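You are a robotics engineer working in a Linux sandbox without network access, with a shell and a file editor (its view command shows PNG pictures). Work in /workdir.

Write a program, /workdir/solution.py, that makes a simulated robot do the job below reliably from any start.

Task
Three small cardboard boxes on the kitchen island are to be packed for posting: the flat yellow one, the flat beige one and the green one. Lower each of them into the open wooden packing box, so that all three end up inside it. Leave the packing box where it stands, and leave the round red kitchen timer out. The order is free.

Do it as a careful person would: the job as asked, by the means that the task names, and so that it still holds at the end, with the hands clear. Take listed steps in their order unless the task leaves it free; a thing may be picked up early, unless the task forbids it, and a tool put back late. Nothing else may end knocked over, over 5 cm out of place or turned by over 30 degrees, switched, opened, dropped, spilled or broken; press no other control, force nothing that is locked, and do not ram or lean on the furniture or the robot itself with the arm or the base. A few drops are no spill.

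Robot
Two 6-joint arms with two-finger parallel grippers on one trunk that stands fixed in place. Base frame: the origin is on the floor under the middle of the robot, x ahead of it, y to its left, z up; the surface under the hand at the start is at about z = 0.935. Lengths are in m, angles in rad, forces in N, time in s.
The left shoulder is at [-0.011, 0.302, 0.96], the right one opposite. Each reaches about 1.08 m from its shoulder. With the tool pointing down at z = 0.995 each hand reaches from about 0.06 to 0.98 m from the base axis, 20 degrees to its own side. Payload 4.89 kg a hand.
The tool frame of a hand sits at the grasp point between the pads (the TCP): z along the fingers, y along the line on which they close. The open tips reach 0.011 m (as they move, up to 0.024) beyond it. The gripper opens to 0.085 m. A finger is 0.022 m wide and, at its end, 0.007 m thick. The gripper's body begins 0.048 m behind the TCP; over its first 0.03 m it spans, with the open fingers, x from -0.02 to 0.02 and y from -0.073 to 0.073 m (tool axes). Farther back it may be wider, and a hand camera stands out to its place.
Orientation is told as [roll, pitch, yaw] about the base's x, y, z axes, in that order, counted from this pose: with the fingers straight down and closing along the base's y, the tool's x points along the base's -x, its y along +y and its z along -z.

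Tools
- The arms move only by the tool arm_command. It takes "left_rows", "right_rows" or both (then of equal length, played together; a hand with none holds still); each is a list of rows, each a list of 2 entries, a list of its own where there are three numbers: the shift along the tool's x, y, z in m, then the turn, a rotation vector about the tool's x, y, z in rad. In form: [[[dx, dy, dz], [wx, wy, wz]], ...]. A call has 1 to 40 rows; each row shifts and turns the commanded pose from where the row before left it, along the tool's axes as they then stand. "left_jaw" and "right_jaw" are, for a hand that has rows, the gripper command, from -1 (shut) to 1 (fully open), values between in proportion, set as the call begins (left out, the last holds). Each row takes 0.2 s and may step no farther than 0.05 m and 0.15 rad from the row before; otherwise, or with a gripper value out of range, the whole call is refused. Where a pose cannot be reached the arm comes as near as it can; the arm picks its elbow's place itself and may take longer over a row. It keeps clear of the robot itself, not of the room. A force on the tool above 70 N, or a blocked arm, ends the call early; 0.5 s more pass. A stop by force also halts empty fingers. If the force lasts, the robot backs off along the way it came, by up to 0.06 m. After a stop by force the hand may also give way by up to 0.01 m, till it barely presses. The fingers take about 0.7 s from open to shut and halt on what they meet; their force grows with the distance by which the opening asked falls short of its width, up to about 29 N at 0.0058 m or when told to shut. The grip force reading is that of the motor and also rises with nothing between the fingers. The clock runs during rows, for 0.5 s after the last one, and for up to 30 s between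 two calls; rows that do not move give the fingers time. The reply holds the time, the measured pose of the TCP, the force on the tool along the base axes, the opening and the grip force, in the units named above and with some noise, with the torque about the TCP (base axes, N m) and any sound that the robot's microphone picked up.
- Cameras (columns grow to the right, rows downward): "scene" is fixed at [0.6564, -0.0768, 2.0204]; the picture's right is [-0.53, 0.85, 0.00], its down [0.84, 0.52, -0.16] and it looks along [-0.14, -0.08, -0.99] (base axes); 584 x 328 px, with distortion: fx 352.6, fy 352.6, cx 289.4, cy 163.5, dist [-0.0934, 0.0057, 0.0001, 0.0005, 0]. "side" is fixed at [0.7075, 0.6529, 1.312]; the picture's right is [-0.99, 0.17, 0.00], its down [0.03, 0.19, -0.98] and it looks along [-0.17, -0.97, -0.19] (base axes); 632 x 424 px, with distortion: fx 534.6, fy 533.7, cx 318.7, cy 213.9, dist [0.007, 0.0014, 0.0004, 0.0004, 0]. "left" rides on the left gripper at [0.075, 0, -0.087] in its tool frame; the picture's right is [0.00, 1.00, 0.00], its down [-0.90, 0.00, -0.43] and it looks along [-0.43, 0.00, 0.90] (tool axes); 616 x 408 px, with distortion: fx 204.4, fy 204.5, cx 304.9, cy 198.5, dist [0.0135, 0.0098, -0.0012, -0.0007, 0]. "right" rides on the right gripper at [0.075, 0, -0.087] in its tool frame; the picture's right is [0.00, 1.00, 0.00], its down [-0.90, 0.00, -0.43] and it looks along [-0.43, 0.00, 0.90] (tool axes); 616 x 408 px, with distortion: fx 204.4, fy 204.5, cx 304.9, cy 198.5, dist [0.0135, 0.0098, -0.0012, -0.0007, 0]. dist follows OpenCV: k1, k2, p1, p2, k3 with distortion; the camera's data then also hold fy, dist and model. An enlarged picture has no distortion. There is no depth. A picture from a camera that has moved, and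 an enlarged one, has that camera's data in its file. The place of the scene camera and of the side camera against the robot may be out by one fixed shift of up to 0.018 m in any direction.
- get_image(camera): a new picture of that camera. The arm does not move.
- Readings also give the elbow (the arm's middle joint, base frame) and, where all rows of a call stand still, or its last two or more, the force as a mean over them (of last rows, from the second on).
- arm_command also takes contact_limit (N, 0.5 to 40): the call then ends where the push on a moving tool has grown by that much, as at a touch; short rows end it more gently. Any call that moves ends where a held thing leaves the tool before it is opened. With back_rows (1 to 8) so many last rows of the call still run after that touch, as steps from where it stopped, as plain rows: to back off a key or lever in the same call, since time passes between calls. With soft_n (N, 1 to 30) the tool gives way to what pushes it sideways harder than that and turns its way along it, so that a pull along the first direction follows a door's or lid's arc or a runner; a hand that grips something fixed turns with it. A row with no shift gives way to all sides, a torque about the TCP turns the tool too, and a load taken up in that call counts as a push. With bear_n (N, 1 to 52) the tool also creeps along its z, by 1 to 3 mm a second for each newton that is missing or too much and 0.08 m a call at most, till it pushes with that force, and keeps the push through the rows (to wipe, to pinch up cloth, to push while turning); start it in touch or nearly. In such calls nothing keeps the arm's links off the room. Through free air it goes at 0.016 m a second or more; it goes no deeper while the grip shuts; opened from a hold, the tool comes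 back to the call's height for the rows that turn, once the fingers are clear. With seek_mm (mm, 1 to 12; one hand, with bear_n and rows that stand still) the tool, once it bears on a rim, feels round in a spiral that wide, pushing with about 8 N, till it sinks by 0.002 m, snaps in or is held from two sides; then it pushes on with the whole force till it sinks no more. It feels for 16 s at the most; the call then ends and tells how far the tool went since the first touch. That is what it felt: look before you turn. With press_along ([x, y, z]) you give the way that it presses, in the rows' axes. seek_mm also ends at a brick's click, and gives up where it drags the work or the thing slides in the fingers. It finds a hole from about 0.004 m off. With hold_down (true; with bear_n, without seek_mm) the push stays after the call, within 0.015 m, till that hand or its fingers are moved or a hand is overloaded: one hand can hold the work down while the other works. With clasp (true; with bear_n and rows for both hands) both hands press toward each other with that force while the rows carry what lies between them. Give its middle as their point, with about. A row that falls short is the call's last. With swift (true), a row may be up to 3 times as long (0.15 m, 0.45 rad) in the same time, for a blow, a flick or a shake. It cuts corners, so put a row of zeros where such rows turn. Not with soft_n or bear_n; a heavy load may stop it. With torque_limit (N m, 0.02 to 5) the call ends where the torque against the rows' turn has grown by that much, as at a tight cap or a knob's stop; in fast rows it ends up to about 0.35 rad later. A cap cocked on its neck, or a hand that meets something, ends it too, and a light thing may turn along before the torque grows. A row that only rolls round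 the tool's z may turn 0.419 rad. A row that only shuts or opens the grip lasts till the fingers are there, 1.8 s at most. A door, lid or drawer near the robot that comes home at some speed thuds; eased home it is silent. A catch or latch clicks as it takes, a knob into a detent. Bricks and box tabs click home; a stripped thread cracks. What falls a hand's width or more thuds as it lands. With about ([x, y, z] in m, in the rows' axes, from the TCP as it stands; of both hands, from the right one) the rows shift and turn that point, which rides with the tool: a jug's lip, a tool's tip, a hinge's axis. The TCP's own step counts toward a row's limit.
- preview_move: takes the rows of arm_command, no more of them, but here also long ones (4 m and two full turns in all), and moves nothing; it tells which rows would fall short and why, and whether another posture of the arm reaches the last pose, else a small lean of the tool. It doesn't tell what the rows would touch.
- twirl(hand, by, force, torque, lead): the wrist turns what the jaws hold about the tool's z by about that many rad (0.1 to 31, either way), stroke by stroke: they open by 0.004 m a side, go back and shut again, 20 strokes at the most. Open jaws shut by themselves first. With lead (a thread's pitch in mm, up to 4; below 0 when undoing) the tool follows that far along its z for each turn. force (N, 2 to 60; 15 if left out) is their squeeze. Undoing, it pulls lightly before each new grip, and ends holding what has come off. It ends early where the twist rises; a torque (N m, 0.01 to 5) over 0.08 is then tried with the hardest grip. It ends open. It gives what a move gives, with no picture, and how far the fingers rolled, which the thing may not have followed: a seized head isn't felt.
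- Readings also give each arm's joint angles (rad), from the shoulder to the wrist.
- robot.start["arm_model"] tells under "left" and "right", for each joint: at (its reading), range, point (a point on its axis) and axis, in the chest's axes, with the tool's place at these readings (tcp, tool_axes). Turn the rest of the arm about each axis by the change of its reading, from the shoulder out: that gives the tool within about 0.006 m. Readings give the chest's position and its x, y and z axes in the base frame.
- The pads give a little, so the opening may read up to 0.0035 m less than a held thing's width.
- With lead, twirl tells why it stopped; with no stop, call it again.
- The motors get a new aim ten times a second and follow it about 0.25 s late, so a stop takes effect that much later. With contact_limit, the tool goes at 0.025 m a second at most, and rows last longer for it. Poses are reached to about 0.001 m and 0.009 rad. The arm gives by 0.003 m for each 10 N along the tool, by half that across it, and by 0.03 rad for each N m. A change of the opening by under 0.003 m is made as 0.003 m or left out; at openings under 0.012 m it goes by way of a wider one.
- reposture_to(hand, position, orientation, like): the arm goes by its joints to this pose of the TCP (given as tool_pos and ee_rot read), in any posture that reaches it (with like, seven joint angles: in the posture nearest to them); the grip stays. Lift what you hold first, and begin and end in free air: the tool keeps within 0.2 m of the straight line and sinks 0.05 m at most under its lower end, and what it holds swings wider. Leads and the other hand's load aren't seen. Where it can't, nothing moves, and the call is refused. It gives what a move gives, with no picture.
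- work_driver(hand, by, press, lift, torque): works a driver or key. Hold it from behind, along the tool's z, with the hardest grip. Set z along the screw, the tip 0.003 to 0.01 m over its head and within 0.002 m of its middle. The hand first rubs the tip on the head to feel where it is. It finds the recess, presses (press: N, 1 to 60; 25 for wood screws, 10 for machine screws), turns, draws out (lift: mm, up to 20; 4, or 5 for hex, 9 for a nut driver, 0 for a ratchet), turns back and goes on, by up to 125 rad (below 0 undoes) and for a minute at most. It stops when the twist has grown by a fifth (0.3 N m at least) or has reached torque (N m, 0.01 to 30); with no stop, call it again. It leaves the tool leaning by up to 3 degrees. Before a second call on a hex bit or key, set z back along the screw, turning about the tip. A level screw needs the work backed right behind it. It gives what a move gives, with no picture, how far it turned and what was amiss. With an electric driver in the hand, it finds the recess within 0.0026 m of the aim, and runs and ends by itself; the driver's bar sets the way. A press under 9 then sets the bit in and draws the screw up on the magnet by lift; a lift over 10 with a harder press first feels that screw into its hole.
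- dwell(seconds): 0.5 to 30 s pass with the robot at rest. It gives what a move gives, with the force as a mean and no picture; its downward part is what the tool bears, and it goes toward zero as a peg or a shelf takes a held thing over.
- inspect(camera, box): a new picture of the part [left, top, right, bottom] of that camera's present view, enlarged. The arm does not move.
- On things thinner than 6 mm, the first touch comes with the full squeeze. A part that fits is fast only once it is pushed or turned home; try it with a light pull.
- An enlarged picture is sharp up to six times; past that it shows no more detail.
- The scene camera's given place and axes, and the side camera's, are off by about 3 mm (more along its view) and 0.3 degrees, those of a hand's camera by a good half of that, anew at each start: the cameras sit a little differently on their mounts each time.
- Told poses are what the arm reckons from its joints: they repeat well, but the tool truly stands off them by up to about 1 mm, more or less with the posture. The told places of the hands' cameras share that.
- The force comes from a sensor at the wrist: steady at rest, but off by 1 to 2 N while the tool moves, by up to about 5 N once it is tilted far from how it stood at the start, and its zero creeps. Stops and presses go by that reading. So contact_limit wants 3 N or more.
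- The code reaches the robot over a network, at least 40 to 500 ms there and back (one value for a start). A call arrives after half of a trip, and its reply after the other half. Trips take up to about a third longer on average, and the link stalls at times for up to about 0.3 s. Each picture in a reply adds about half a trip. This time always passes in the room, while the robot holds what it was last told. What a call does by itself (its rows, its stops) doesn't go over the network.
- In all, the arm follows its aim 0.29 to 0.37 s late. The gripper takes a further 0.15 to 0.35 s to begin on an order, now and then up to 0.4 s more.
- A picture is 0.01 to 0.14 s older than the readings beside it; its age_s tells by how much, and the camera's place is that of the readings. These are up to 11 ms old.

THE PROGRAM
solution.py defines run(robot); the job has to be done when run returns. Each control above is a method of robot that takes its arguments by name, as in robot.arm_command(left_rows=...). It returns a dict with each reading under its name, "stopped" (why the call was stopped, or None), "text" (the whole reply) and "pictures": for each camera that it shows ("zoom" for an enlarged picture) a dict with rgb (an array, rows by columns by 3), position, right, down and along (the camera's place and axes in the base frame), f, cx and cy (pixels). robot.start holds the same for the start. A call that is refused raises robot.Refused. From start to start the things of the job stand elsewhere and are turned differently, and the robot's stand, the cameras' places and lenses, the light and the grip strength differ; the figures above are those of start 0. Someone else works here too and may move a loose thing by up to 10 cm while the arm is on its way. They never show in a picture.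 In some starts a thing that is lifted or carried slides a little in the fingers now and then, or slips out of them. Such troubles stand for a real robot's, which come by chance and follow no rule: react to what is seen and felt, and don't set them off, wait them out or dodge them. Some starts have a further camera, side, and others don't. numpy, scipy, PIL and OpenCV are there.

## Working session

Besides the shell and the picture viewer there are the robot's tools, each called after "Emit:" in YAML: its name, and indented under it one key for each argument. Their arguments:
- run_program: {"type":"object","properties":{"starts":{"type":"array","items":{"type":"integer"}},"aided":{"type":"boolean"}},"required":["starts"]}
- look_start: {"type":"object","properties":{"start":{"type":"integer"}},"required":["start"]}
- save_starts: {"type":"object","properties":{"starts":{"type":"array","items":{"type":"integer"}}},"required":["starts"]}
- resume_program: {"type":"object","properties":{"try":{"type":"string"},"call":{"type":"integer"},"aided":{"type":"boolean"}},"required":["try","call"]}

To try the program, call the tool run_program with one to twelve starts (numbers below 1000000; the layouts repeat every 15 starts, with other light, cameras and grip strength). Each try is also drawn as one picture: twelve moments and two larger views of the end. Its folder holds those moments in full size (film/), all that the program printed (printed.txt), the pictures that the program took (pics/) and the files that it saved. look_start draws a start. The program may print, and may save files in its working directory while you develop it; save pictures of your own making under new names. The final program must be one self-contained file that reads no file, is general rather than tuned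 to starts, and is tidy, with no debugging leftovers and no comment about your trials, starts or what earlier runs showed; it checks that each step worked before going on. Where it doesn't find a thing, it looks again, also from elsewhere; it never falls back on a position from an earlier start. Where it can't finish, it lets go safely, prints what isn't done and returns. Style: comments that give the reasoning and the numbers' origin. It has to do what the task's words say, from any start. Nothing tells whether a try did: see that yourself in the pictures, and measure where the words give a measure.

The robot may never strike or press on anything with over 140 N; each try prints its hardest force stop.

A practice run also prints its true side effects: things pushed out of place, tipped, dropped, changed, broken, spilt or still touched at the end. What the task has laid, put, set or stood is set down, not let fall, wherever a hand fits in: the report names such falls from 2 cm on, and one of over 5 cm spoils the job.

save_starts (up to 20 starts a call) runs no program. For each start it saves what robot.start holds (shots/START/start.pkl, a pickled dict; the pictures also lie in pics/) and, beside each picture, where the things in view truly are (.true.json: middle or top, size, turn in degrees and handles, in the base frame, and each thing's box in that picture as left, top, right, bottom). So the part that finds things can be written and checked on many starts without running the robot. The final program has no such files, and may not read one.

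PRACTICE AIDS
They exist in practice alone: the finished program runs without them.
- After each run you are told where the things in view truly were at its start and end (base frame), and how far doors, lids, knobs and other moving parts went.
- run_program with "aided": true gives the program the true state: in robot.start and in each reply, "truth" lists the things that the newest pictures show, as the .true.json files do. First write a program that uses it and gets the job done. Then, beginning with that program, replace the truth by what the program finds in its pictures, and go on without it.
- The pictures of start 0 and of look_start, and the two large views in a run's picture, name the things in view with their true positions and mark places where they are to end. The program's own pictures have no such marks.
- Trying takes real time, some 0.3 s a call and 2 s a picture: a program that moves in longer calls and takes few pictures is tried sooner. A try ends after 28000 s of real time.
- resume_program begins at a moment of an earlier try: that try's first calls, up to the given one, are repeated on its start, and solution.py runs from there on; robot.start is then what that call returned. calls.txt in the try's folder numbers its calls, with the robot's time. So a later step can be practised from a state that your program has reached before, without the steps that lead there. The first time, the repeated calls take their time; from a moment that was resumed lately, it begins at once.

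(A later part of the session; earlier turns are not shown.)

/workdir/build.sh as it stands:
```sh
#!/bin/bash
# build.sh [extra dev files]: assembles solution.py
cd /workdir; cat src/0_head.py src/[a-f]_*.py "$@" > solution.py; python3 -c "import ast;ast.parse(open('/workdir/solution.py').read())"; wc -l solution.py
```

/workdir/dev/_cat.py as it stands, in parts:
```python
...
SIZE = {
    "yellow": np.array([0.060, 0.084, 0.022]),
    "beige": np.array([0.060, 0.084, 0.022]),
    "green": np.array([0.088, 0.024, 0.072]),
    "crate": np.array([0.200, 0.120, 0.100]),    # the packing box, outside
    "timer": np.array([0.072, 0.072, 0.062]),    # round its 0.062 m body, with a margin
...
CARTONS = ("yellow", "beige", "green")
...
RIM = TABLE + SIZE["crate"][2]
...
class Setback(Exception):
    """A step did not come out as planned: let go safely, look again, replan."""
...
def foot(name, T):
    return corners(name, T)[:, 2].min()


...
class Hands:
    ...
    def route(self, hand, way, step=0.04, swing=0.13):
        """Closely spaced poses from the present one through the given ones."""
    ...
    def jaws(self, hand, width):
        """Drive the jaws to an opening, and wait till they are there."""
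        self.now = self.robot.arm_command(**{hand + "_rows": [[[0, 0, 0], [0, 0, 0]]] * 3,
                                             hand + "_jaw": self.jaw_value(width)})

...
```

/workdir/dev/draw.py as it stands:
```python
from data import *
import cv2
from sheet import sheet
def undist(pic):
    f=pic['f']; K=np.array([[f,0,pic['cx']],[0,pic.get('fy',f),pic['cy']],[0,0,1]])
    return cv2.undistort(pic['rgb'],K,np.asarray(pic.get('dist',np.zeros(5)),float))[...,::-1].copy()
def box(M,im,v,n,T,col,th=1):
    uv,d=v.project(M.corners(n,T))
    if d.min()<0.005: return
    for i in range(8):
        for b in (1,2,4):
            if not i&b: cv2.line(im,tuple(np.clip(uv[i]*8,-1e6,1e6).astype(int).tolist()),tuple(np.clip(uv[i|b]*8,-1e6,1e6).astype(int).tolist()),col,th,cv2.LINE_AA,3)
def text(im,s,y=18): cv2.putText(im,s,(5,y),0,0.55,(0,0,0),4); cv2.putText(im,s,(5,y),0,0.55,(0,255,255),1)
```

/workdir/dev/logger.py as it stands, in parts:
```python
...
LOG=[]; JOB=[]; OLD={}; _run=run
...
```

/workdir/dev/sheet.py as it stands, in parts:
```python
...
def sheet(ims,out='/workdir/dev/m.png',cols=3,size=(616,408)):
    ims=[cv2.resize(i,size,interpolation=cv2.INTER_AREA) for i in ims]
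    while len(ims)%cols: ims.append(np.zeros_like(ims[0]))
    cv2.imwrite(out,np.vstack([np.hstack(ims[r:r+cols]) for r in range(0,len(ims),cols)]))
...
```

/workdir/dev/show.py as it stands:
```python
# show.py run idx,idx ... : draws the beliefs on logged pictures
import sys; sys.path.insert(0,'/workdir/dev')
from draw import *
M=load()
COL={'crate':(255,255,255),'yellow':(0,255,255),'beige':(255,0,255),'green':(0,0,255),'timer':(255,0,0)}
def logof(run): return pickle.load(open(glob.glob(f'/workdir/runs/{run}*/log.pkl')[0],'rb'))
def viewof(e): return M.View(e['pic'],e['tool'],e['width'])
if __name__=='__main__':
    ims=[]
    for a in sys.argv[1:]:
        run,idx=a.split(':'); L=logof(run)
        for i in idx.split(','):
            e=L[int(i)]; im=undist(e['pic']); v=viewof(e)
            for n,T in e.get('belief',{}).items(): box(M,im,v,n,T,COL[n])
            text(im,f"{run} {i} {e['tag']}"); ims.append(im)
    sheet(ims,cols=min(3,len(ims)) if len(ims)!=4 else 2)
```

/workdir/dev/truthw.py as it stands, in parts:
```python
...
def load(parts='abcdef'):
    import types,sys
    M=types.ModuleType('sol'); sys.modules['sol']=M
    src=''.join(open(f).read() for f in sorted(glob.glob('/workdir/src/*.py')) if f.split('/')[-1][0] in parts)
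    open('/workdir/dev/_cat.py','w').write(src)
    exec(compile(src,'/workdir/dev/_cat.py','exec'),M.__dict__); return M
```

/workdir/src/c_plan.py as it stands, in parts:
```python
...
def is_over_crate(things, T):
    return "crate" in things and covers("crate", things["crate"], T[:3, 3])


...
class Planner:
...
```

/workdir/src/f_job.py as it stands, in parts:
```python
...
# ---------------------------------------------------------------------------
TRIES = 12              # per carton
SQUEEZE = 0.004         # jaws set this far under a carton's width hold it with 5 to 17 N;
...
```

Emit:
run_program:
  starts: [102,104,107,200,201,202,203,204,205,206,207,208]
  aided: true

```text
start 102: the program ran to its end; ended at 131 s after 51 calls; force stops 0; side effects: none; picture: runs/012_start102/film.png
truly, at the start (base frame, m): seed box middle [0.555, -0.174, 0.946], turned -124.0 degrees; comb box middle [0.635, 0.094, 0.985], turned -63.0 degrees; seed box middle [0.791, -0.257, 0.946], turned -86.0 degrees; stock cube box middle [0.425, 0.157, 0.971], turned 87.0 degrees
truly, at the end (base frame, m): seed box middle [0.633, 0.091, 0.956], turned -62.0 degrees; comb box middle [0.635, 0.094, 0.985], turned -63.0 degrees; seed box middle [0.635, 0.089, 0.978], turned -63.0 degrees; stock cube box middle [0.611, 0.139, 0.981], turned 27.0 degrees
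truly, parts that move: dial turns from 0 (shut) to 355 (open) degrees: 0 at the start, 0 to 0 on the way, 0 at the end; island upper left drawer slides from 0 (shut) to 440 (open) mm: 0 at the start, 0 to 0 on the way, 0 at the end
    in hand 3 yellow [-3.  0.  5.] 5
All three boxes are inside the packing box.
t 130.8 pics 17 cpu 19

start 104: the program ran to its end; ended at 122 s after 51 calls; force stops 0; side effects: none; picture: runs/012_start104/film.png
truly, at the start (base frame, m): seed box middle [0.634, -0.031, 0.946], turned 151.0 degrees; comb box middle [0.508, 0.175, 0.985], turned -166.0 degrees; seed box middle [0.654, -0.149, 0.946], turned 135.0 degrees; stock cube box middle [0.743, 0.133, 0.971], turned -30.0 degrees
truly, at the end (base frame, m): seed box middle [0.509, 0.174, 0.956], turned -165.0 degrees; comb box middle [0.508, 0.175, 0.985], turned -166.0 degrees; seed box middle [0.512, 0.175, 0.978], turned -165.0 degrees; stock cube box middle [0.563, 0.19, 0.981], turned -76.0 degrees
truly, parts that move: dial turns from 0 (shut) to 355 (open) degrees: 0 at the start, 0 to 0 on the way, 0 at the end; island upper left drawer slides from 0 (shut) to 440 (open) mm: 0 at the start, 0 to 0 on the way, 0 at the end
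All three boxes are inside the packing box.
t 121.8 pics 17 cpu 21

start 107: the program ran to its end; ended at 146 s after 64 calls; force stops 0; side effects: none; picture: runs/012_start107/film.png
truly, at the start (base frame, m): seed box middle [0.405, -0.134, 0.946], turned 67.0 degrees; comb box middle [0.456, 0.001, 0.985], turned -171.0 degrees; seed box middle [0.6, -0.337, 0.946], turned -128.0 degrees; stock cube box middle [0.46, 0.394, 0.971], turned -140.0 degrees; dial middle [0.695, 0.25, 0.983], turned to 0.0 degrees (shut 0.0, open 355.0); kitchen timer middle [0.695, 0.25, 0.952], turned -90.0 degrees
truly, at the end (base frame, m): seed box middle [0.454, 0.0, 0.956], turned 9.0 degrees; comb box middle [0.456, 0.001, 0.985], turned -171.0 degrees; seed box middle [0.449, 0.002, 0.978], turned -171.0 degrees; stock cube box middle [0.506, 0.011, 0.981], turned -80.0 degrees; pastry board middle [0.625, -0.735, 0.949], turned -90.0 degrees
truly, parts that move: dial turns from 0 (shut) to 355 (open) degrees: 0 at the start, 0 to 0 on the way, 0 at the end; island upper left drawer slides from 0 (shut) to 440 (open) mm: 0 at the start, 0 to 0 on the way, 0 at the end; island upper right drawer slides from 0 (shut) to 440 (open) mm: 0 at the start, 0 to 0 on the way, 0 at the end
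    SLIP t 104.4 crate frame 0.058 0.164 z 1.133
green box: stopped in row 10 (left hand): the held thing left the tool; the commanded pose is now the measured one
All three boxes are inside the packing box.
t 146.2 pics 22 cpu 25

start 200: the program ran to its end; ended at 122 s after 51 calls; force stops 0; side effects: none; picture: runs/012_start200/film.png
truly, at the start (base frame, m): seed box middle [0.426, -0.214, 0.946], turned -122.0 degrees; comb box middle [0.628, 0.097, 0.985], turned 61.0 degrees; seed box middle [0.738, -0.211, 0.946], turned 121.0 degrees; stock cube box middle [0.393, 0.393, 0.971], turned -35.0 degrees
truly, at the end (base frame, m): seed box middle [0.626, 0.097, 0.956], turned -119.0 degrees; comb box middle [0.628, 0.097, 0.985], turned 61.0 degrees; seed box middle [0.626, 0.098, 0.978], turned 61.0 degrees; stock cube box middle [0.653, 0.143, 0.981], turned -29.0 degrees
truly, parts that move: island upper left drawer slides from 0 (shut) to 440 (open) mm: 0 at the start, 0 to 0 on the way, 0 at the end; dial turns from 0 (shut) to 355 (open) degrees: 0 at the start, 0 to 0 on the way, 0 at the end
    survey ['crate', 'yellow', 'beige', 'green']
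All three boxes are inside the packing box.
t 121.9 pics 17 cpu 20

start 201: the program ran to its end; ended at 116 s after 50 calls; force stops 0; side effects: none; picture: runs/012_start201/film.png
truly, at the start (base frame, m): seed box middle [0.492, -0.316, 0.946], turned 112.0 degrees; comb box middle [0.912, -0.223, 0.985], turned -9.0 degrees; seed box middle [0.644, -0.354, 0.946], turned 99.0 degrees; stock cube box middle [0.522, -0.059, 0.971], turned 120.0 degrees
truly, at the end (base frame, m): seed box middle [0.909, -0.224, 0.956], turned 171.0 degrees; comb box middle [0.912, -0.223, 0.985], turned -9.0 degrees; seed box middle [0.906, -0.224, 0.978], turned 170.0 degrees; stock cube box middle [0.857, -0.214, 0.981], turned 81.0 degrees
truly, parts that move: island upper left drawer slides from 0 (shut) to 440 (open) mm: 0 at the start, 0 to 0 on the way, 0 at the end; island upper right drawer slides from 0 (shut) to 440 (open) mm: 0 at the start, 0 to 0 on the way, 0 at the end; dial turns from 0 (shut) to 355 (open) degrees: 0 at the start, 0 to 0 on the way, 0 at the end
All three boxes are inside the packing box.
t 116.0 pics 17 cpu 20

start 202: the program ran to its end; ended at 163 s after 68 calls; force stops 0; side effects: none; picture: runs/012_start202/film.png
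truly, at the start (base frame, m): seed box middle [0.626, -0.144, 0.946], turned -140.0 degrees; comb box middle [0.818, -0.154, 0.985], turned -15.0 degrees; seed box middle [0.992, -0.274, 0.946], turned -147.0 degrees; stock cube box middle [0.713, 0.341, 0.971], turned -63.0 degrees
truly, at the end (base frame, m): seed box middle [0.816, -0.154, 0.956], turned 165.0 degrees; comb box middle [0.818, -0.154, 0.985], turned -15.0 degrees; seed box middle [0.817, -0.155, 0.978], turned 165.0 degrees; stock cube box middle [0.766, -0.137, 0.981], turned -105.0 degrees
truly, parts that move: dial turns from 0 (shut) to 355 (open) degrees: 0 at the start, 0 to 0 on the way, 0 at the end; island upper left drawer slides from 0 (shut) to 440 (open) mm: 0 at the start, 0 to 0 on the way, 0 at the end; island upper right drawer slides from 0 (shut) to 440 (open) mm: 0 at the start, 0 to 0 on the way, 0 at the end
    look 10 crate NOT SEEN
All three boxes are inside the packing box.
t 162.6 pics 23 cpu 25

start 203: the program ran to its end; ended at 119 s after 50 calls; force stops 0; side effects: none; picture: runs/012_start203/film.png
truly, at the start (base frame, m): seed box middle [0.399, -0.387, 0.946], turned 22.0 degrees; comb box middle [0.66, 0.087, 0.985], turned -29.0 degrees; seed box middle [0.809, -0.286, 0.946], turned 113.0 degrees; stock cube box middle [0.48, 0.036, 0.971], turned -83.0 degrees; dial middle [0.689, 0.25, 0.983], turned to 0.0 degrees (shut 0.0, open 355.0)
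truly, at the end (base frame, m): seed box middle [0.66, 0.089, 0.956], turned -30.0 degrees; comb box middle [0.66, 0.087, 0.985], turned -29.0 degrees; seed box middle [0.661, 0.089, 0.978], turned 151.0 degrees; stock cube box middle [0.615, 0.115, 0.981], turned -120.0 degrees; pastry board middle [0.625, -0.735, 0.949], turned -90.0 degrees
truly, parts that move: dial turns from 0 (shut) to 355 (open) degrees: 0 at the start, 0 to 0 on the way, 0 at the end; island upper right drawer slides from 0 (shut) to 440 (open) mm: 0 at the start, 0 to 0 on the way, 0 at the end; island upper left drawer slides from 0 (shut) to 440 (open) mm: 0 at the start, 0 to 0 on the way, 0 at the end
    survey ['crate', 'yellow', 'beige', 'green']
All three boxes are inside the packing box.
t 118.5 pics 17 cpu 19

start 204: the program ran to its end; ended at 121 s after 50 calls; force stops 0; side effects: none; picture: runs/012_start204/film.png
truly, at the start (base frame, m): seed box middle [0.63, -0.379, 0.946], turned 70.0 degrees; comb box middle [0.663, -0.106, 0.985], turned 122.0 degrees; seed box middle [0.929, -0.148, 0.946], turned 76.0 degrees; stock cube box middle [0.503, -0.038, 0.971], turned 56.0 degrees
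truly, at the end (base frame, m): seed box middle [0.662, -0.106, 0.956], turned 122.0 degrees; comb box middle [0.663, -0.106, 0.985], turned 122.0 degrees; seed box middle [0.662, -0.107, 0.978], turned 123.0 degrees; stock cube box middle [0.633, -0.063, 0.981], turned 32.0 degrees
truly, parts that move: island upper right drawer slides from 0 (shut) to 440 (open) mm: 0 at the start, 0 to 0 on the way, 0 at the end; dial turns from 0 (shut) to 355 (open) degrees: 0 at the start, 0 to 0 on the way, 0 at the end; island upper left drawer slides from 0 (shut) to 440 (open) mm: 0 at the start, 0 to 0 on the way, 0 at the end
All three boxes are inside the packing box.
t 120.4 pics 17 cpu 19

start 205: the program ran to its end; ended at 122 s after 51 calls; force stops 0; side effects: none; picture: runs/012_start205/film.png
truly, at the start (base frame, m): seed box middle [0.553, -0.189, 0.946], turned 164.0 degrees; comb box middle [0.62, 0.045, 0.985], turned 33.0 degrees; seed box middle [0.821, -0.371, 0.946], turned 157.0 degrees; stock cube box middle [0.654, 0.413, 0.971], turned 138.0 degrees; dial middle [0.762, 0.2, 0.983], turned to 0.0 degrees (shut 0.0, open 355.0); kitchen timer middle [0.762, 0.2, 0.952], turned -90.0 degrees
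truly, at the end (base frame, m): seed box middle [0.619, 0.043, 0.956], turned -147.0 degrees; comb box middle [0.62, 0.045, 0.985], turned 33.0 degrees; seed box middle [0.618, 0.044, 0.978], turned -147.0 degrees; stock cube box middle [0.661, 0.073, 0.981], turned 123.0 degrees
truly, parts that move: dial turns from 0 (shut) to 355 (open) degrees: 0 at the start, 0 to 0 on the way, 0 at the end; island upper left drawer slides from 0 (shut) to 440 (open) mm: 0 at the start, 0 to 0 on the way, 0 at the end; island upper right drawer slides from 0 (shut) to 440 (open) mm: 0 at the start, 0 to 0 on the way, 0 at the end
All three boxes are inside the packing box.
t 122.1 pics 17 cpu 19

start 206: the program ran to its end; ended at 155 s after 65 calls; force stops 0; side effects: none; picture: runs/012_start206/film.png
truly, at the start (base frame, m): seed box middle [0.474, 0.153, 0.946], turned 148.0 degrees; comb box middle [0.866, 0.077, 0.985], turned -8.0 degrees; seed box middle [0.975, -0.063, 0.946], turned 149.0 degrees; stock cube box middle [0.559, 0.395, 0.971], turned 64.0 degrees
truly, at the end (base frame, m): seed box middle [0.865, 0.075, 0.956], turned 172.0 degrees; comb box middle [0.866, 0.077, 0.985], turned -8.0 degrees; seed box middle [0.867, 0.078, 0.978], turned 172.0 degrees; stock cube box middle [0.812, 0.085, 0.981], turned 82.0 degrees
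truly, parts that move: island upper left drawer slides from 0 (shut) to 440 (open) mm: 0 at the start, 0 to 0 on the way, 0 at the end; dial turns from 0 (shut) to 355 (open) degrees: 0 at the start, 0 to 0 on the way, 0 at the end
    SLIP t 111.8 crate frame 0.289 -0.215 z 1.136
green box: stopped in row 4 (left hand): the held thing left the tool; the commanded pose is now the measured one
All three boxes are inside the packing box.
t 155.2 pics 22 cpu 26

start 207: the program ran to its end; ended at 138 s after 51 calls; force stops 0; side effects: none; picture: runs/012_start207/film.png
truly, at the start (base frame, m): seed box middle [0.555, -0.174, 0.946], turned -124.0 degrees; comb box middle [0.635, 0.094, 0.985], turned -63.0 degrees; seed box middle [0.791, -0.257, 0.946], turned -86.0 degrees; stock cube box middle [0.425, 0.157, 0.971], turned 87.0 degrees
truly, at the end (base frame, m): seed box middle [0.635, 0.093, 0.956], turned -63.0 degrees; comb box middle [0.635, 0.094, 0.985], turned -63.0 degrees; seed box middle [0.636, 0.09, 0.978], turned -63.0 degrees; stock cube box middle [0.612, 0.139, 0.981], turned 27.0 degrees
truly, parts that move: dial turns from 0 (shut) to 355 (open) degrees: 0 at the start, 0 to 0 on the way, 0 at the end; island upper left drawer slides from 0 (shut) to 440 (open) mm: 0 at the start, 0 to 0 on the way, 0 at the end
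All three boxes are inside the packing box.
t 137.8 pics 17 cpu 19

start 208: the program ran to its end; ended at 251 s after 111 calls; force stops 0; side effects: none; picture: runs/012_start208/film.png
truly, at the start (base frame, m): seed box middle [0.535, -0.133, 0.946], turned -13.0 degrees; comb box middle [0.773, -0.022, 0.985], turned 94.0 degrees; seed box middle [0.65, -0.274, 0.946], turned -160.0 degrees; stock cube box middle [0.561, 0.347, 0.971], turned -114.0 degrees; dial middle [0.83, 0.142, 0.983], turned to 0.0 degrees (shut 0.0, open 355.0)
truly, at the end (base frame, m): seed box middle [0.772, -0.021, 0.956], turned -85.0 degrees; comb box middle [0.773, -0.022, 0.985], turned 94.0 degrees; seed box middle [0.771, -0.018, 0.978], turned -86.0 degrees; stock cube box middle [0.771, -0.017, 1.001], turned -175.0 degrees
truly, parts that move: dial turns from 0 (shut) to 355 (open) degrees: 0 at the start, 0 to 0 on the way, 0 at the end; island upper left drawer slides from 0 (shut) to 440 (open) mm: 0 at the start, 0 to 0 on the way, 0 at the end; island upper right drawer slides from 0 (shut) to 440 (open) mm: 0 at the start, 0 to 0 on the way, 0 at the end
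    SLIP t 27.1 crate frame -0.094 0.242 z 1.024
yellow box: stopped in row 5 (right hand): the held thing left the tool; the commanded pose is now the measured one
    in hand 13 beige [1. 0. 6.] 7
    SLIP t 130.1 crate frame 0.382 0.180 z 1.113
green box: stopped in row 7 (left hand): the held thing left the tool; the commanded pose is now the measured one
    SLIP t 154.8 crate frame 0.366 0.172 z 1.137
green box: stopped in row 4 (left hand): the held thing left the tool; the commanded pose is now the measured one
    SLIP t 177.3 crate frame 0.384 0.181 z 1.095
green box: stopped in row 6 (left hand): the held thing left the tool; the commanded pose is now the measured one
    SLIP t 203.4 crate frame 0.360 0.137 z 1.014
green box: stopped in row 5 (left hand): the held thing left the tool; the commanded pose is now the measured one
All three boxes are inside the packing box.
t 250.6 pics 38 cpu 44
```

```bash
cd /workdir && cat > dev/faults.py <<'E'

# ---- development only: lets a carried carton fall near the crate, to practise the recovery
_RNG=[]; _WAY=[]; _DONE=[]
_carriage=Planner.carriage
def _c(self,grasp,held,goal):
    way=_carriage(self,grasp,held,goal); _WAY[:]=[way,grasp,held]; return way
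Planner.carriage=_c
_move=Hands.move
def _m(self,hand,way,**o):
    if not _RNG or _RNG[0] is not self:
        rng=np.random.default_rng(int(abs(self.robot.start['pictures']['scene']['position'][0])*1e6)); _RNG[:]=[self,rng]
        _DONE[:]=[n for n in CARTONS if rng.random()>0.67] 
    if _WAY and way is _WAY[0] and _WAY[1].name not in _DONE and is_over_crate(JOB[0].things,way[-1]):
        _,grasp,held=_WAY; _DONE.append(grasp.name); C=np.linalg.inv(JOB[0].things['crate']); want=_RNG[1].uniform(*FAULT_RANGE)
        poses=self.route(hand,way,0.004,0.02)
        out=[(np.abs((C@T@held)[:2,3])-SIZE['crate'][:2]/2).max() for T in poses]
        k=next((i for i,d in enumerate(out) if d<want and foot(grasp.name,poses[i]@held)>RIM+0.015),len(poses)-1)
        near=min(range(len(way)),key=lambda i:np.linalg.norm(way[i][:3,3]-poses[k][:3,3]))
        _move(self,hand,list(way[:max(near-1,1)])+[poses[k]])
        print('    FAULT',grasp.name,'outside wall by %.3f'%out[k],'pic',len(LOG))
        self.jaws(hand,grasp.width+0.012); self.jaws(hand,grasp.width-SQUEEZE)
        raise Setback('fault')
    return _move(self,hand,way,**o)
Hands.move=_m
FAULT_RANGE=(-0.04,0.04)
E
sed -i 's/^TRIES = 12 /TRIES = 12 /' src/f_job.py; echo "TRIES=4" > dev/few.py; ./build.sh dev/logger.py dev/faults.py dev/few.py; python3 - <<'E'
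import pickle
L=pickle.load(open('/workdir/runs/012_start208/log.pkl','rb'))
print([t for t in L[-2]['truth'] if 'stock' in t['name']])
E
python3 dev/show.py 012_start200:0 012_start203:0
```

```text
1350 solution.py
[{'name': 'stock cube box', 'centre': [0.771, -0.017, 1.001], 'size': [0.088, 0.024, 0.072], 'yaw': -175.0, 'tilt': 90, 'foot_top_z': [0.989, 1.013]}]
```

View /workdir/dev/m.png

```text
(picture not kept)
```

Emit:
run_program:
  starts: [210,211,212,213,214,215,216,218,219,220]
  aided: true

```text
start 210: the program ran to its end; ended at 270 s after 102 calls; force stops 0; side effects: cabbage seed box was dropped, not set down; picture: runs/013_start210/film.png
truly, at the start (base frame, m): seed box middle [0.59, -0.257, 0.946], turned -123.0 degrees; comb box middle [0.876, -0.198, 0.985], turned 0.0 degrees; seed box middle [0.687, -0.435, 0.946], turned -72.0 degrees; stock cube box middle [0.52, -0.025, 0.971], turned -134.0 degrees
truly, at the end (base frame, m): seed box middle [0.873, -0.197, 0.956], turned 180.0 degrees; comb box middle [0.876, -0.198, 0.985], turned 0.0 degrees; seed box middle [0.908, -0.312, 0.965], turned -94.0 degrees; stock cube box middle [0.826, -0.199, 0.981], turned -90.0 degrees
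truly, parts that move: dial turns from 0 (shut) to 355 (open) degrees: 0 at the start, 0 to 0 on the way, 0 at the end; island upper left drawer slides from 0 (shut) to 440 (open) mm: 0 at the start, 0 to 0 on the way, 0 at the end; island upper right drawer slides from 0 (shut) to 440 (open) mm: 0 at the start, 0 to 0 on the way, 0 at the end
    FAULT beige outside wall by 0.007 pic 9
beige box: fault
    look 9 beige NOT SEEN
    look 11 beige NOT SEEN
    look 12 beige NOT SEEN
    look 13 beige NOT SEEN
    look 14 beige NOT SEEN
    look 15 beige NOT SEEN
beige box: the beige box is nowhere to be seen
    look 16 beige NOT SEEN
    look 18 beige NOT SEEN
    look 19 beige NOT SEEN
    look 20 beige NOT SEEN
    look 21 beige NOT SEEN
    look 22 beige NOT SEEN
beige box: the beige box is nowhere to be seen
    look 23 beige NOT SEEN
    look 25 beige NOT SEEN
    look 26 beige NOT SEEN
    look 27 beige NOT SEEN
    look 28 beige NOT SEEN
    look 29 beige NOT SEEN
beige box: the beige box is nowhere to be seen
    look 30 beige NOT SEEN
Not done: beige not seen inside the packing box.
t 269.8 pics 38 cpu 42

start 211: the program ran to its end; ended at 236 s after 89 calls; force stops 0; side effects: stock cube box was dropped, not set down; picture: runs/013_start211/film.png
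truly, at the start (base frame, m): seed box middle [0.666, -0.064, 0.946], turned 154.0 degrees; comb box middle [0.549, 0.127, 0.985], turned -39.0 degrees; seed box middle [0.847, -0.252, 0.946], turned -35.0 degrees; stock cube box middle [0.498, 0.416, 0.971], turned -123.0 degrees; dial middle [0.83, 0.313, 0.983], turned to 0.0 degrees (shut 0.0, open 355.0)
truly, at the end (base frame, m): seed box middle [0.549, 0.126, 0.956], turned 141.0 degrees; comb box middle [0.549, 0.127, 0.985], turned -39.0 degrees; seed box middle [0.605, 0.049, 1.046], turned -39.0 degrees; stock cube box middle [0.504, 0.171, 0.981], turned -128.0 degrees
truly, parts that move: dial turns from 0 (shut) to 355 (open) degrees: 0 at the start, 0 to 0 on the way, 0 at the end; island upper left drawer slides from 0 (shut) to 440 (open) mm: 0 at the start, 0 to 0 on the way, 0 at the end
    FAULT beige outside wall by -0.007 pic 9
beige box: fault
    look 9 beige NOT SEEN
    look 11 beige NOT SEEN
    look 12 beige NOT SEEN
    look 13 beige NOT SEEN
    look 14 beige NOT SEEN
    look 15 beige NOT SEEN
beige box: the beige box is nowhere to be seen
    look 16 beige NOT SEEN
    ERR 18 look beige beige 115 mm tilt 0
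    look 19 beige NOT SEEN
beige box: it is not where it was
    look 20 beige NOT SEEN
    look 22 beige NOT SEEN
    look 23 beige NOT SEEN
    look 24 beige NOT SEEN
    look 25 beige NOT SEEN
    look 26 beige NOT SEEN
beige box: the beige box is nowhere to be seen
    look 27 beige NOT SEEN
    FAULT green outside wall by -0.042 pic 32
    225.0 ['heard: thud']
green box: fault
Not done: beige not seen inside the packing box.
t 233.9 pics 35 cpu 44

start 212: the program ran to its end; ended at 135 s after 57 calls; force stops 0; side effects: none; picture: runs/013_start212/film.png
truly, at the start (base frame, m): seed box middle [0.405, -0.134, 0.946], turned 67.0 degrees; comb box middle [0.456, 0.001, 0.985], turned -171.0 degrees; seed box middle [0.6, -0.337, 0.946], turned -128.0 degrees; stock cube box middle [0.46, 0.394, 0.971], turned -140.0 degrees
truly, at the end (base frame, m): seed box middle [0.457, -0.094, 0.975], turned 9.0 degrees; comb box middle [0.456, 0.001, 0.985], turned -171.0 degrees; seed box middle [0.469, 0.003, 0.956], turned -171.0 degrees; stock cube box middle [0.46, 0.394, 0.971], turned -140.0 degrees; pastry board middle [0.625, -0.735, 0.949], turned -90.0 degrees
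truly, parts that move: island upper left drawer slides from 0 (shut) to 440 (open) mm: 0 at the start, 0 to 0 on the way, 0 at the end; dial turns from 0 (shut) to 355 (open) degrees: 0 at the start, 0 to 0 on the way, 0 at the end; island upper right drawer slides from 0 (shut) to 440 (open) mm: 0 at the start, 0 to 0 on the way, 0 at the end
    FAULT yellow outside wall by -0.007 pic 4
yellow box: fault
    ERR 4 look yellow yellow 66 mm tilt 0
    FAULT beige outside wall by 0.016 pic 9
beige box: fault
green box: there is no way to get hold of it
    look 16 green NOT SEEN
green box: there is no way to get hold of it
green box: there is no way to get hold of it
green box: there is no way to get hold of it
Not done: green not seen inside the packing box.
t 128.3 pics 22 cpu 32

start 213: the program ran to its end; ended at 422 s after 152 calls; force stops 0; side effects: cabbage seed box was dropped, not set down; picture: runs/013_start213/film.png
truly, at the start (base frame, m): seed box middle [0.659, -0.128, 0.946], turned 72.0 degrees; comb box middle [0.609, 0.064, 0.985], turned 88.0 degrees; seed box middle [0.983, -0.4, 0.946], turned 178.0 degrees; stock cube box middle [0.552, 0.264, 0.971], turned -66.0 degrees; dial middle [0.83, 0.152, 0.983], turned to 0.0 degrees (shut 0.0, open 355.0)
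truly, at the end (base frame, m): seed box middle [0.607, 0.064, 0.956], turned -92.0 degrees; comb box middle [0.609, 0.064, 0.985], turned 88.0 degrees; seed box middle [0.698, -0.04, 0.946], turned -17.0 degrees; stock cube box middle [0.608, 0.115, 0.989], turned 100.0 degrees
truly, parts that move: dial turns from 0 (shut) to 355 (open) degrees: 0 at the start, 0 to 0 on the way, 0 at the end; island upper left drawer slides from 0 (shut) to 440 (open) mm: 0 at the start, 0 to 0 on the way, 0 at the end
    in hand 3 yellow [-3.  0.  5.] 6
    FAULT yellow outside wall by 0.005 pic 4
yellow box: fault
    look 9 crate NOT SEEN
    in hand 13 yellow [-2.  0.  5.] 6
    ERR 15 look yellow yellow 8 mm tilt 0
    in hand 18 beige [-2.  0.  6.] 7
    look 19 crate NOT SEEN
    FAULT beige outside wall by 0.031 pic 24
beige box: fault
beige box: there is no way to get hold of it
beige box: its place keeps changing
    FAULT green outside wall by 0.025 pic 46
green box: fault
    look 46 green NOT SEEN
Not done: beige not seen inside the packing box.
t 421.4 pics 55 cpu 72

start 214: the program ran to its end; ended at 195 s after 75 calls; force stops 0; side effects: none; picture: runs/013_start214/film.png
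truly, at the start (base frame, m): seed box middle [0.696, -0.175, 0.946], turned 35.0 degrees; comb box middle [0.721, 0.106, 0.985], turned 143.0 degrees; seed box middle [1.018, -0.343, 0.946], turned 117.0 degrees; stock cube box middle [0.854, 0.383, 0.971], turned 11.0 degrees
truly, at the end (base frame, m): seed box middle [0.759, 0.082, 0.956], turned 143.0 degrees; comb box middle [0.721, 0.106, 0.985], turned 143.0 degrees; seed box middle [0.769, 0.031, 1.046], turned 140.0 degrees; stock cube box middle [0.69, 0.13, 0.981], turned -37.0 degrees
truly, parts that move: island upper left drawer slides from 0 (shut) to 440 (open) mm: 0 at the start, 0 to 0 on the way, 0 at the end; dial turns from 0 (shut) to 355 (open) degrees: 0 at the start, 0 to 0 on the way, 0 at the end
    FAULT yellow outside wall by -0.014 pic 4
yellow box: fault
    FAULT beige outside wall by -0.016 pic 9
beige box: fault
    look 9 beige NOT SEEN
    ERR 11 look beige beige 112 mm tilt 0
    look 12 beige NOT SEEN
beige box: it is not where it was
    look 13 beige NOT SEEN
    look 15 beige NOT SEEN
    look 16 beige NOT SEEN
    look 17 beige NOT SEEN
    ERR 18 look beige beige 128 mm tilt 0
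    look 19 beige NOT SEEN
beige box: it is not where it was
    ERR 20 look beige beige 85 mm tilt 0
beige box: there is no way to get hold of it
Not done: beige not seen inside the packing box.
t 194.6 pics 29 cpu 42

start 215: the program ran to its end; ended at 379 s after 143 calls; force stops 0; side effects: cabbage seed box was dropped, not set down; beet seed box was dropped, not set down; picture: runs/013_start215/film.png
truly, at the start (base frame, m): seed box middle [0.426, -0.214, 0.946], turned -122.0 degrees; comb box middle [0.628, 0.097, 0.985], turned 61.0 degrees; seed box middle [0.738, -0.211, 0.946], turned 121.0 degrees; stock cube box middle [0.393, 0.393, 0.971], turned -35.0 degrees
truly, at the end (base frame, m): seed box middle [0.614, 0.07, 0.956], turned 64.0 degrees; comb box middle [0.628, 0.097, 0.985], turned 61.0 degrees; seed box middle [0.698, -0.011, 0.977], turned 58.0 degrees; stock cube box middle [0.652, 0.148, 1.042], turned -20.0 degrees
truly, parts that move: island upper left drawer slides from 0 (shut) to 440 (open) mm: 0 at the start, 0 to 0 on the way, 0 at the end; dial turns from 0 (shut) to 355 (open) degrees: 0 at the start, 0 to 0 on the way, 0 at the end
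    FAULT yellow outside wall by -0.014 pic 4
yellow box: fault
    FAULT beige outside wall by 0.024 pic 9
beige box: fault
    look 9 beige NOT SEEN
    look 11 beige NOT SEEN
    look 12 beige NOT SEEN
    look 13 beige NOT SEEN
    look 14 beige NOT SEEN
    look 15 beige NOT SEEN
beige box: the beige box is nowhere to be seen
    look 16 beige NOT SEEN
    look 18 beige NOT SEEN
    look 19 beige NOT SEEN
    look 20 beige NOT SEEN
    look 21 beige NOT SEEN
    look 22 beige NOT SEEN
beige box: the beige box is nowhere to be seen
    look 23 beige NOT SEEN
    look 25 beige NOT SEEN
    look 26 beige NOT SEEN
    look 27 beige NOT SEEN
    look 28 beige NOT SEEN
    look 29 beige NOT SEEN
beige box: the beige box is nowhere to be seen
    look 30 beige NOT SEEN
    FAULT green outside wall by -0.041 pic 35
green box: fault
    look 35 green NOT SEEN
    look 37 green NOT SEEN
    look 38 green NOT SEEN
    look 39 green NOT SEEN
    look 40 green NOT SEEN
    look 41 green NOT SEEN
green box: the green box is nowhere to be seen
    look 42 green NOT SEEN
    look 44 green NOT SEEN
    look 45 green NOT SEEN
    look 46 green NOT SEEN
    look 47 green NOT SEEN
    look 48 green NOT SEEN
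green box: the green box is nowhere to be seen
    look 49 green NOT SEEN
    look 51 green NOT SEEN
    look 52 green NOT SEEN
    look 53 green NOT SEEN
    look 54 green NOT SEEN
    look 55 green NOT SEEN
green box: the green box is nowhere to be seen
Not done: beige, green not seen inside the packing box.
t 378.6 pics 56 cpu 63

start 216: the program ran to its end; ended at 114 s after 42 calls; force stops 0; side effects: stock cube box was dropped, not set down; picture: runs/013_start216/film.png
truly, at the start (base frame, m): seed box middle [0.492, -0.316, 0.946], turned 112.0 degrees; comb box middle [0.912, -0.223, 0.985], turned -9.0 degrees; seed box middle [0.644, -0.354, 0.946], turned 99.0 degrees; stock cube box middle [0.522, -0.059, 0.971], turned 120.0 degrees
truly, at the end (base frame, m): seed box middle [0.833, -0.241, 1.046], turned 160.0 degrees; comb box middle [0.912, -0.223, 0.985], turned -9.0 degrees; seed box middle [0.644, -0.354, 0.946], turned 99.0 degrees; stock cube box middle [0.588, -0.05, 0.947], turned 111.0 degrees
truly, parts that move: island upper left drawer slides from 0 (shut) to 440 (open) mm: 0 at the start, 0 to 0 on the way, 0 at the end; island upper right drawer slides from 0 (shut) to 440 (open) mm: 0 at the start, 0 to 0 on the way, 0 at the end; dial turns from 0 (shut) to 355 (open) degrees: 0 at the start, 0 to 0 on the way, 0 at the end
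    FAULT yellow outside wall by -0.024 pic 4
yellow box: fault
    look 4 yellow NOT SEEN
    ERR 6 look yellow yellow 71 mm tilt 0
beige box: there is no way to get hold of it
    look 7 beige NOT SEEN
beige box: there is no way to get hold of it
beige box: there is no way to get hold of it
beige box: there is no way to get hold of it
    SLIP t 100.3 crate frame 0.326 -0.079 z 1.137
green box: stopped in row 5 (right hand): the held thing left the tool; the commanded pose is now the measured one
green box: there is no way to get hold of it
green box: there is no way to get hold of it
Not done: beige, green not seen inside the packing box.
t 108.8 pics 19 cpu 37

start 218: the program ran to its end; ended at 333 s after 135 calls; force stops 0; side effects: cabbage seed box was dropped, not set down; beet seed box was dropped, not set down; stock cube box was dropped, not set down; picture: runs/013_start218/film.png
truly, at the start (base frame, m): seed box middle [0.399, -0.387, 0.946], turned 22.0 degrees; comb box middle [0.66, 0.087, 0.985], turned -29.0 degrees; seed box middle [0.809, -0.286, 0.946], turned 113.0 degrees; stock cube box middle [0.48, 0.036, 0.971], turned -83.0 degrees
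truly, at the end (base frame, m): seed box middle [0.635, 0.125, 0.988], turned -15.0 degrees; comb box middle [0.66, 0.087, 0.985], turned -29.0 degrees; seed box middle [0.69, 0.046, 0.987], turned 152.0 degrees; stock cube box middle [0.606, 0.099, 0.99], turned 64.0 degrees; pastry board middle [0.625, -0.735, 0.949], turned -90.0 degrees
truly, parts that move: island upper right drawer slides from 0 (shut) to 440 (open) mm: 0 at the start, 0 to 0 on the way, 0 at the end; dial turns from 0 (shut) to 355 (open) degrees: 0 at the start, 0 to 0 on the way, 0 at the end; island upper left drawer slides from 0 (shut) to 440 (open) mm: 0 at the start, 0 to 0 on the way, 0 at the end
    FAULT yellow outside wall by -0.038 pic 4
yellow box: fault
    look 4 yellow NOT SEEN
    look 6 yellow NOT SEEN
    ERR 7 look yellow yellow 14 mm tilt 18
    FAULT beige outside wall by -0.029 pic 11
beige box: fault
    look 11 beige NOT SEEN
    look 13 beige NOT SEEN
    look 14 beige NOT SEEN
    look 15 beige NOT SEEN
    look 16 beige NOT SEEN
    look 17 beige NOT SEEN
beige box: the beige box is nowhere to be seen
    look 18 beige NOT SEEN
    look 20 beige NOT SEEN
    look 21 beige NOT SEEN
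    look 22 beige NOT SEEN
    look 23 beige NOT SEEN
    look 24 beige NOT SEEN
beige box: the beige box is nowhere to be seen
    look 25 beige NOT SEEN
    look 27 beige NOT SEEN
    look 28 beige NOT SEEN
    look 29 beige NOT SEEN
    look 30 beige NOT SEEN
    look 31 beige NOT SEEN
beige box: the beige box is nowhere to be seen
    look 32 beige NOT SEEN
    in hand 36 green [0. 0. 5.] 5
    FAULT green outside wall by -0.034 pic 37
green box: fault
    look 37 green NOT SEEN
    look 39 green NOT SEEN
    look 40 green NOT SEEN
    look 41 green NOT SEEN
    look 42 green NOT SEEN
    look 43 green NOT SEEN
green box: the green box is nowhere to be seen
    look 44 green NOT SEEN
    look 46 green NOT SEEN
    look 47 green NOT SEEN
    look 48 green NOT SEEN
    look 49 green NOT SEEN
    look 50 green NOT SEEN
green box: the green box is nowhere to be seen
    look 51 green NOT SEEN
Not done: beige, green not seen inside the packing box.
t 332.8 pics 53 cpu 63

start 219: the program ran to its end; ended at 180 s after 81 calls; force stops 0; side effects: none; picture: runs/013_start219/film.png
truly, at the start (base frame, m): seed box middle [0.63, -0.379, 0.946], turned 70.0 degrees; comb box middle [0.663, -0.106, 0.985], turned 122.0 degrees; seed box middle [0.929, -0.148, 0.946], turned 76.0 degrees; stock cube box middle [0.503, -0.038, 0.971], turned 56.0 degrees
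truly, at the end (base frame, m): seed box middle [0.663, -0.106, 0.956], turned 122.0 degrees; comb box middle [0.663, -0.106, 0.985], turned 122.0 degrees; seed box middle [0.663, -0.106, 0.978], turned 122.0 degrees; stock cube box middle [0.664, -0.105, 1.001], turned 32.0 degrees
truly, parts that move: island upper right drawer slides from 0 (shut) to 440 (open) mm: 0 at the start, 0 to 0 on the way, 0 at the end; dial turns from 0 (shut) to 355 (open) degrees: 0 at the start, 0 to 0 on the way, 0 at the end; island upper left drawer slides from 0 (shut) to 440 (open) mm: 0 at the start, 0 to 0 on the way, 0 at the end
    FAULT yellow outside wall by 0.039 pic 4
yellow box: fault
    FAULT green outside wall by 0.036 pic 19
    131.6 ['heard: thud']
green box: fault
All three boxes are inside the packing box.
t 179.8 pics 27 cpu 36

start 220: the program ran to its end; ended at 171 s after 74 calls; force stops 0; side effects: cabbage seed box was dropped, not set down; picture: runs/013_start220/film.png
truly, at the start (base frame, m): seed box middle [0.553, -0.189, 0.946], turned 164.0 degrees; comb box middle [0.62, 0.045, 0.985], turned 33.0 degrees; seed box middle [0.821, -0.371, 0.946], turned 157.0 degrees; stock cube box middle [0.654, 0.413, 0.971], turned 138.0 degrees
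truly, at the end (base frame, m): seed box middle [0.62, 0.044, 0.956], turned -146.0 degrees; comb box middle [0.62, 0.045, 0.985], turned 33.0 degrees; seed box middle [0.614, 0.046, 0.978], turned -146.0 degrees; stock cube box middle [0.616, 0.043, 1.001], turned 123.0 degrees
truly, parts that move: island upper left drawer slides from 0 (shut) to 440 (open) mm: 0 at the start, 0 to 0 on the way, 0 at the end; dial turns from 0 (shut) to 355 (open) degrees: 0 at the start, 0 to 0 on the way, 0 at the end; island upper right drawer slides from 0 (shut) to 440 (open) mm: 0 at the start, 0 to 0 on the way, 0 at the end
    FAULT beige outside wall by -0.017 pic 9
beige box: fault
    SLIP t 100.5 crate frame 0.230 0.289 z 1.106
green box: stopped in row 7 (left hand): the held thing left the tool; the commanded pose is now the measured one
    SLIP t 125.5 crate frame 0.182 0.276 z 1.056
green box: stopped in row 7 (left hand): the held thing left the tool; the commanded pose is now the measured one
All three boxes are inside the packing box.
t 170.8 pics 25 cpu 31
```

```bash
cd /workdir && python3 - <<'E'
import sys; sys.path.insert(0,'/workdir/dev')
from show import *
ims=[]
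for run,i in (('210',9),('211',9),('212',4),('212',9),('213',24),('213',46),('214',9),('215',9),('215',35),('216',4),('218',4),('218',11)):
    e=logof('013_start'+run)[i]; im=undist(e['pic']); 
    text(im,f"{run} {i} {e['tag']} "+' '.join('%s z%.3f t%d'%(t['name'][:3],t['centre'][2],t['tilt']) for t in e['truth'] if t['name'] in('seed box','stock cube box'))); ims.append(im)
sheet(ims,cols=3)
E
```

```text
(no output)
```

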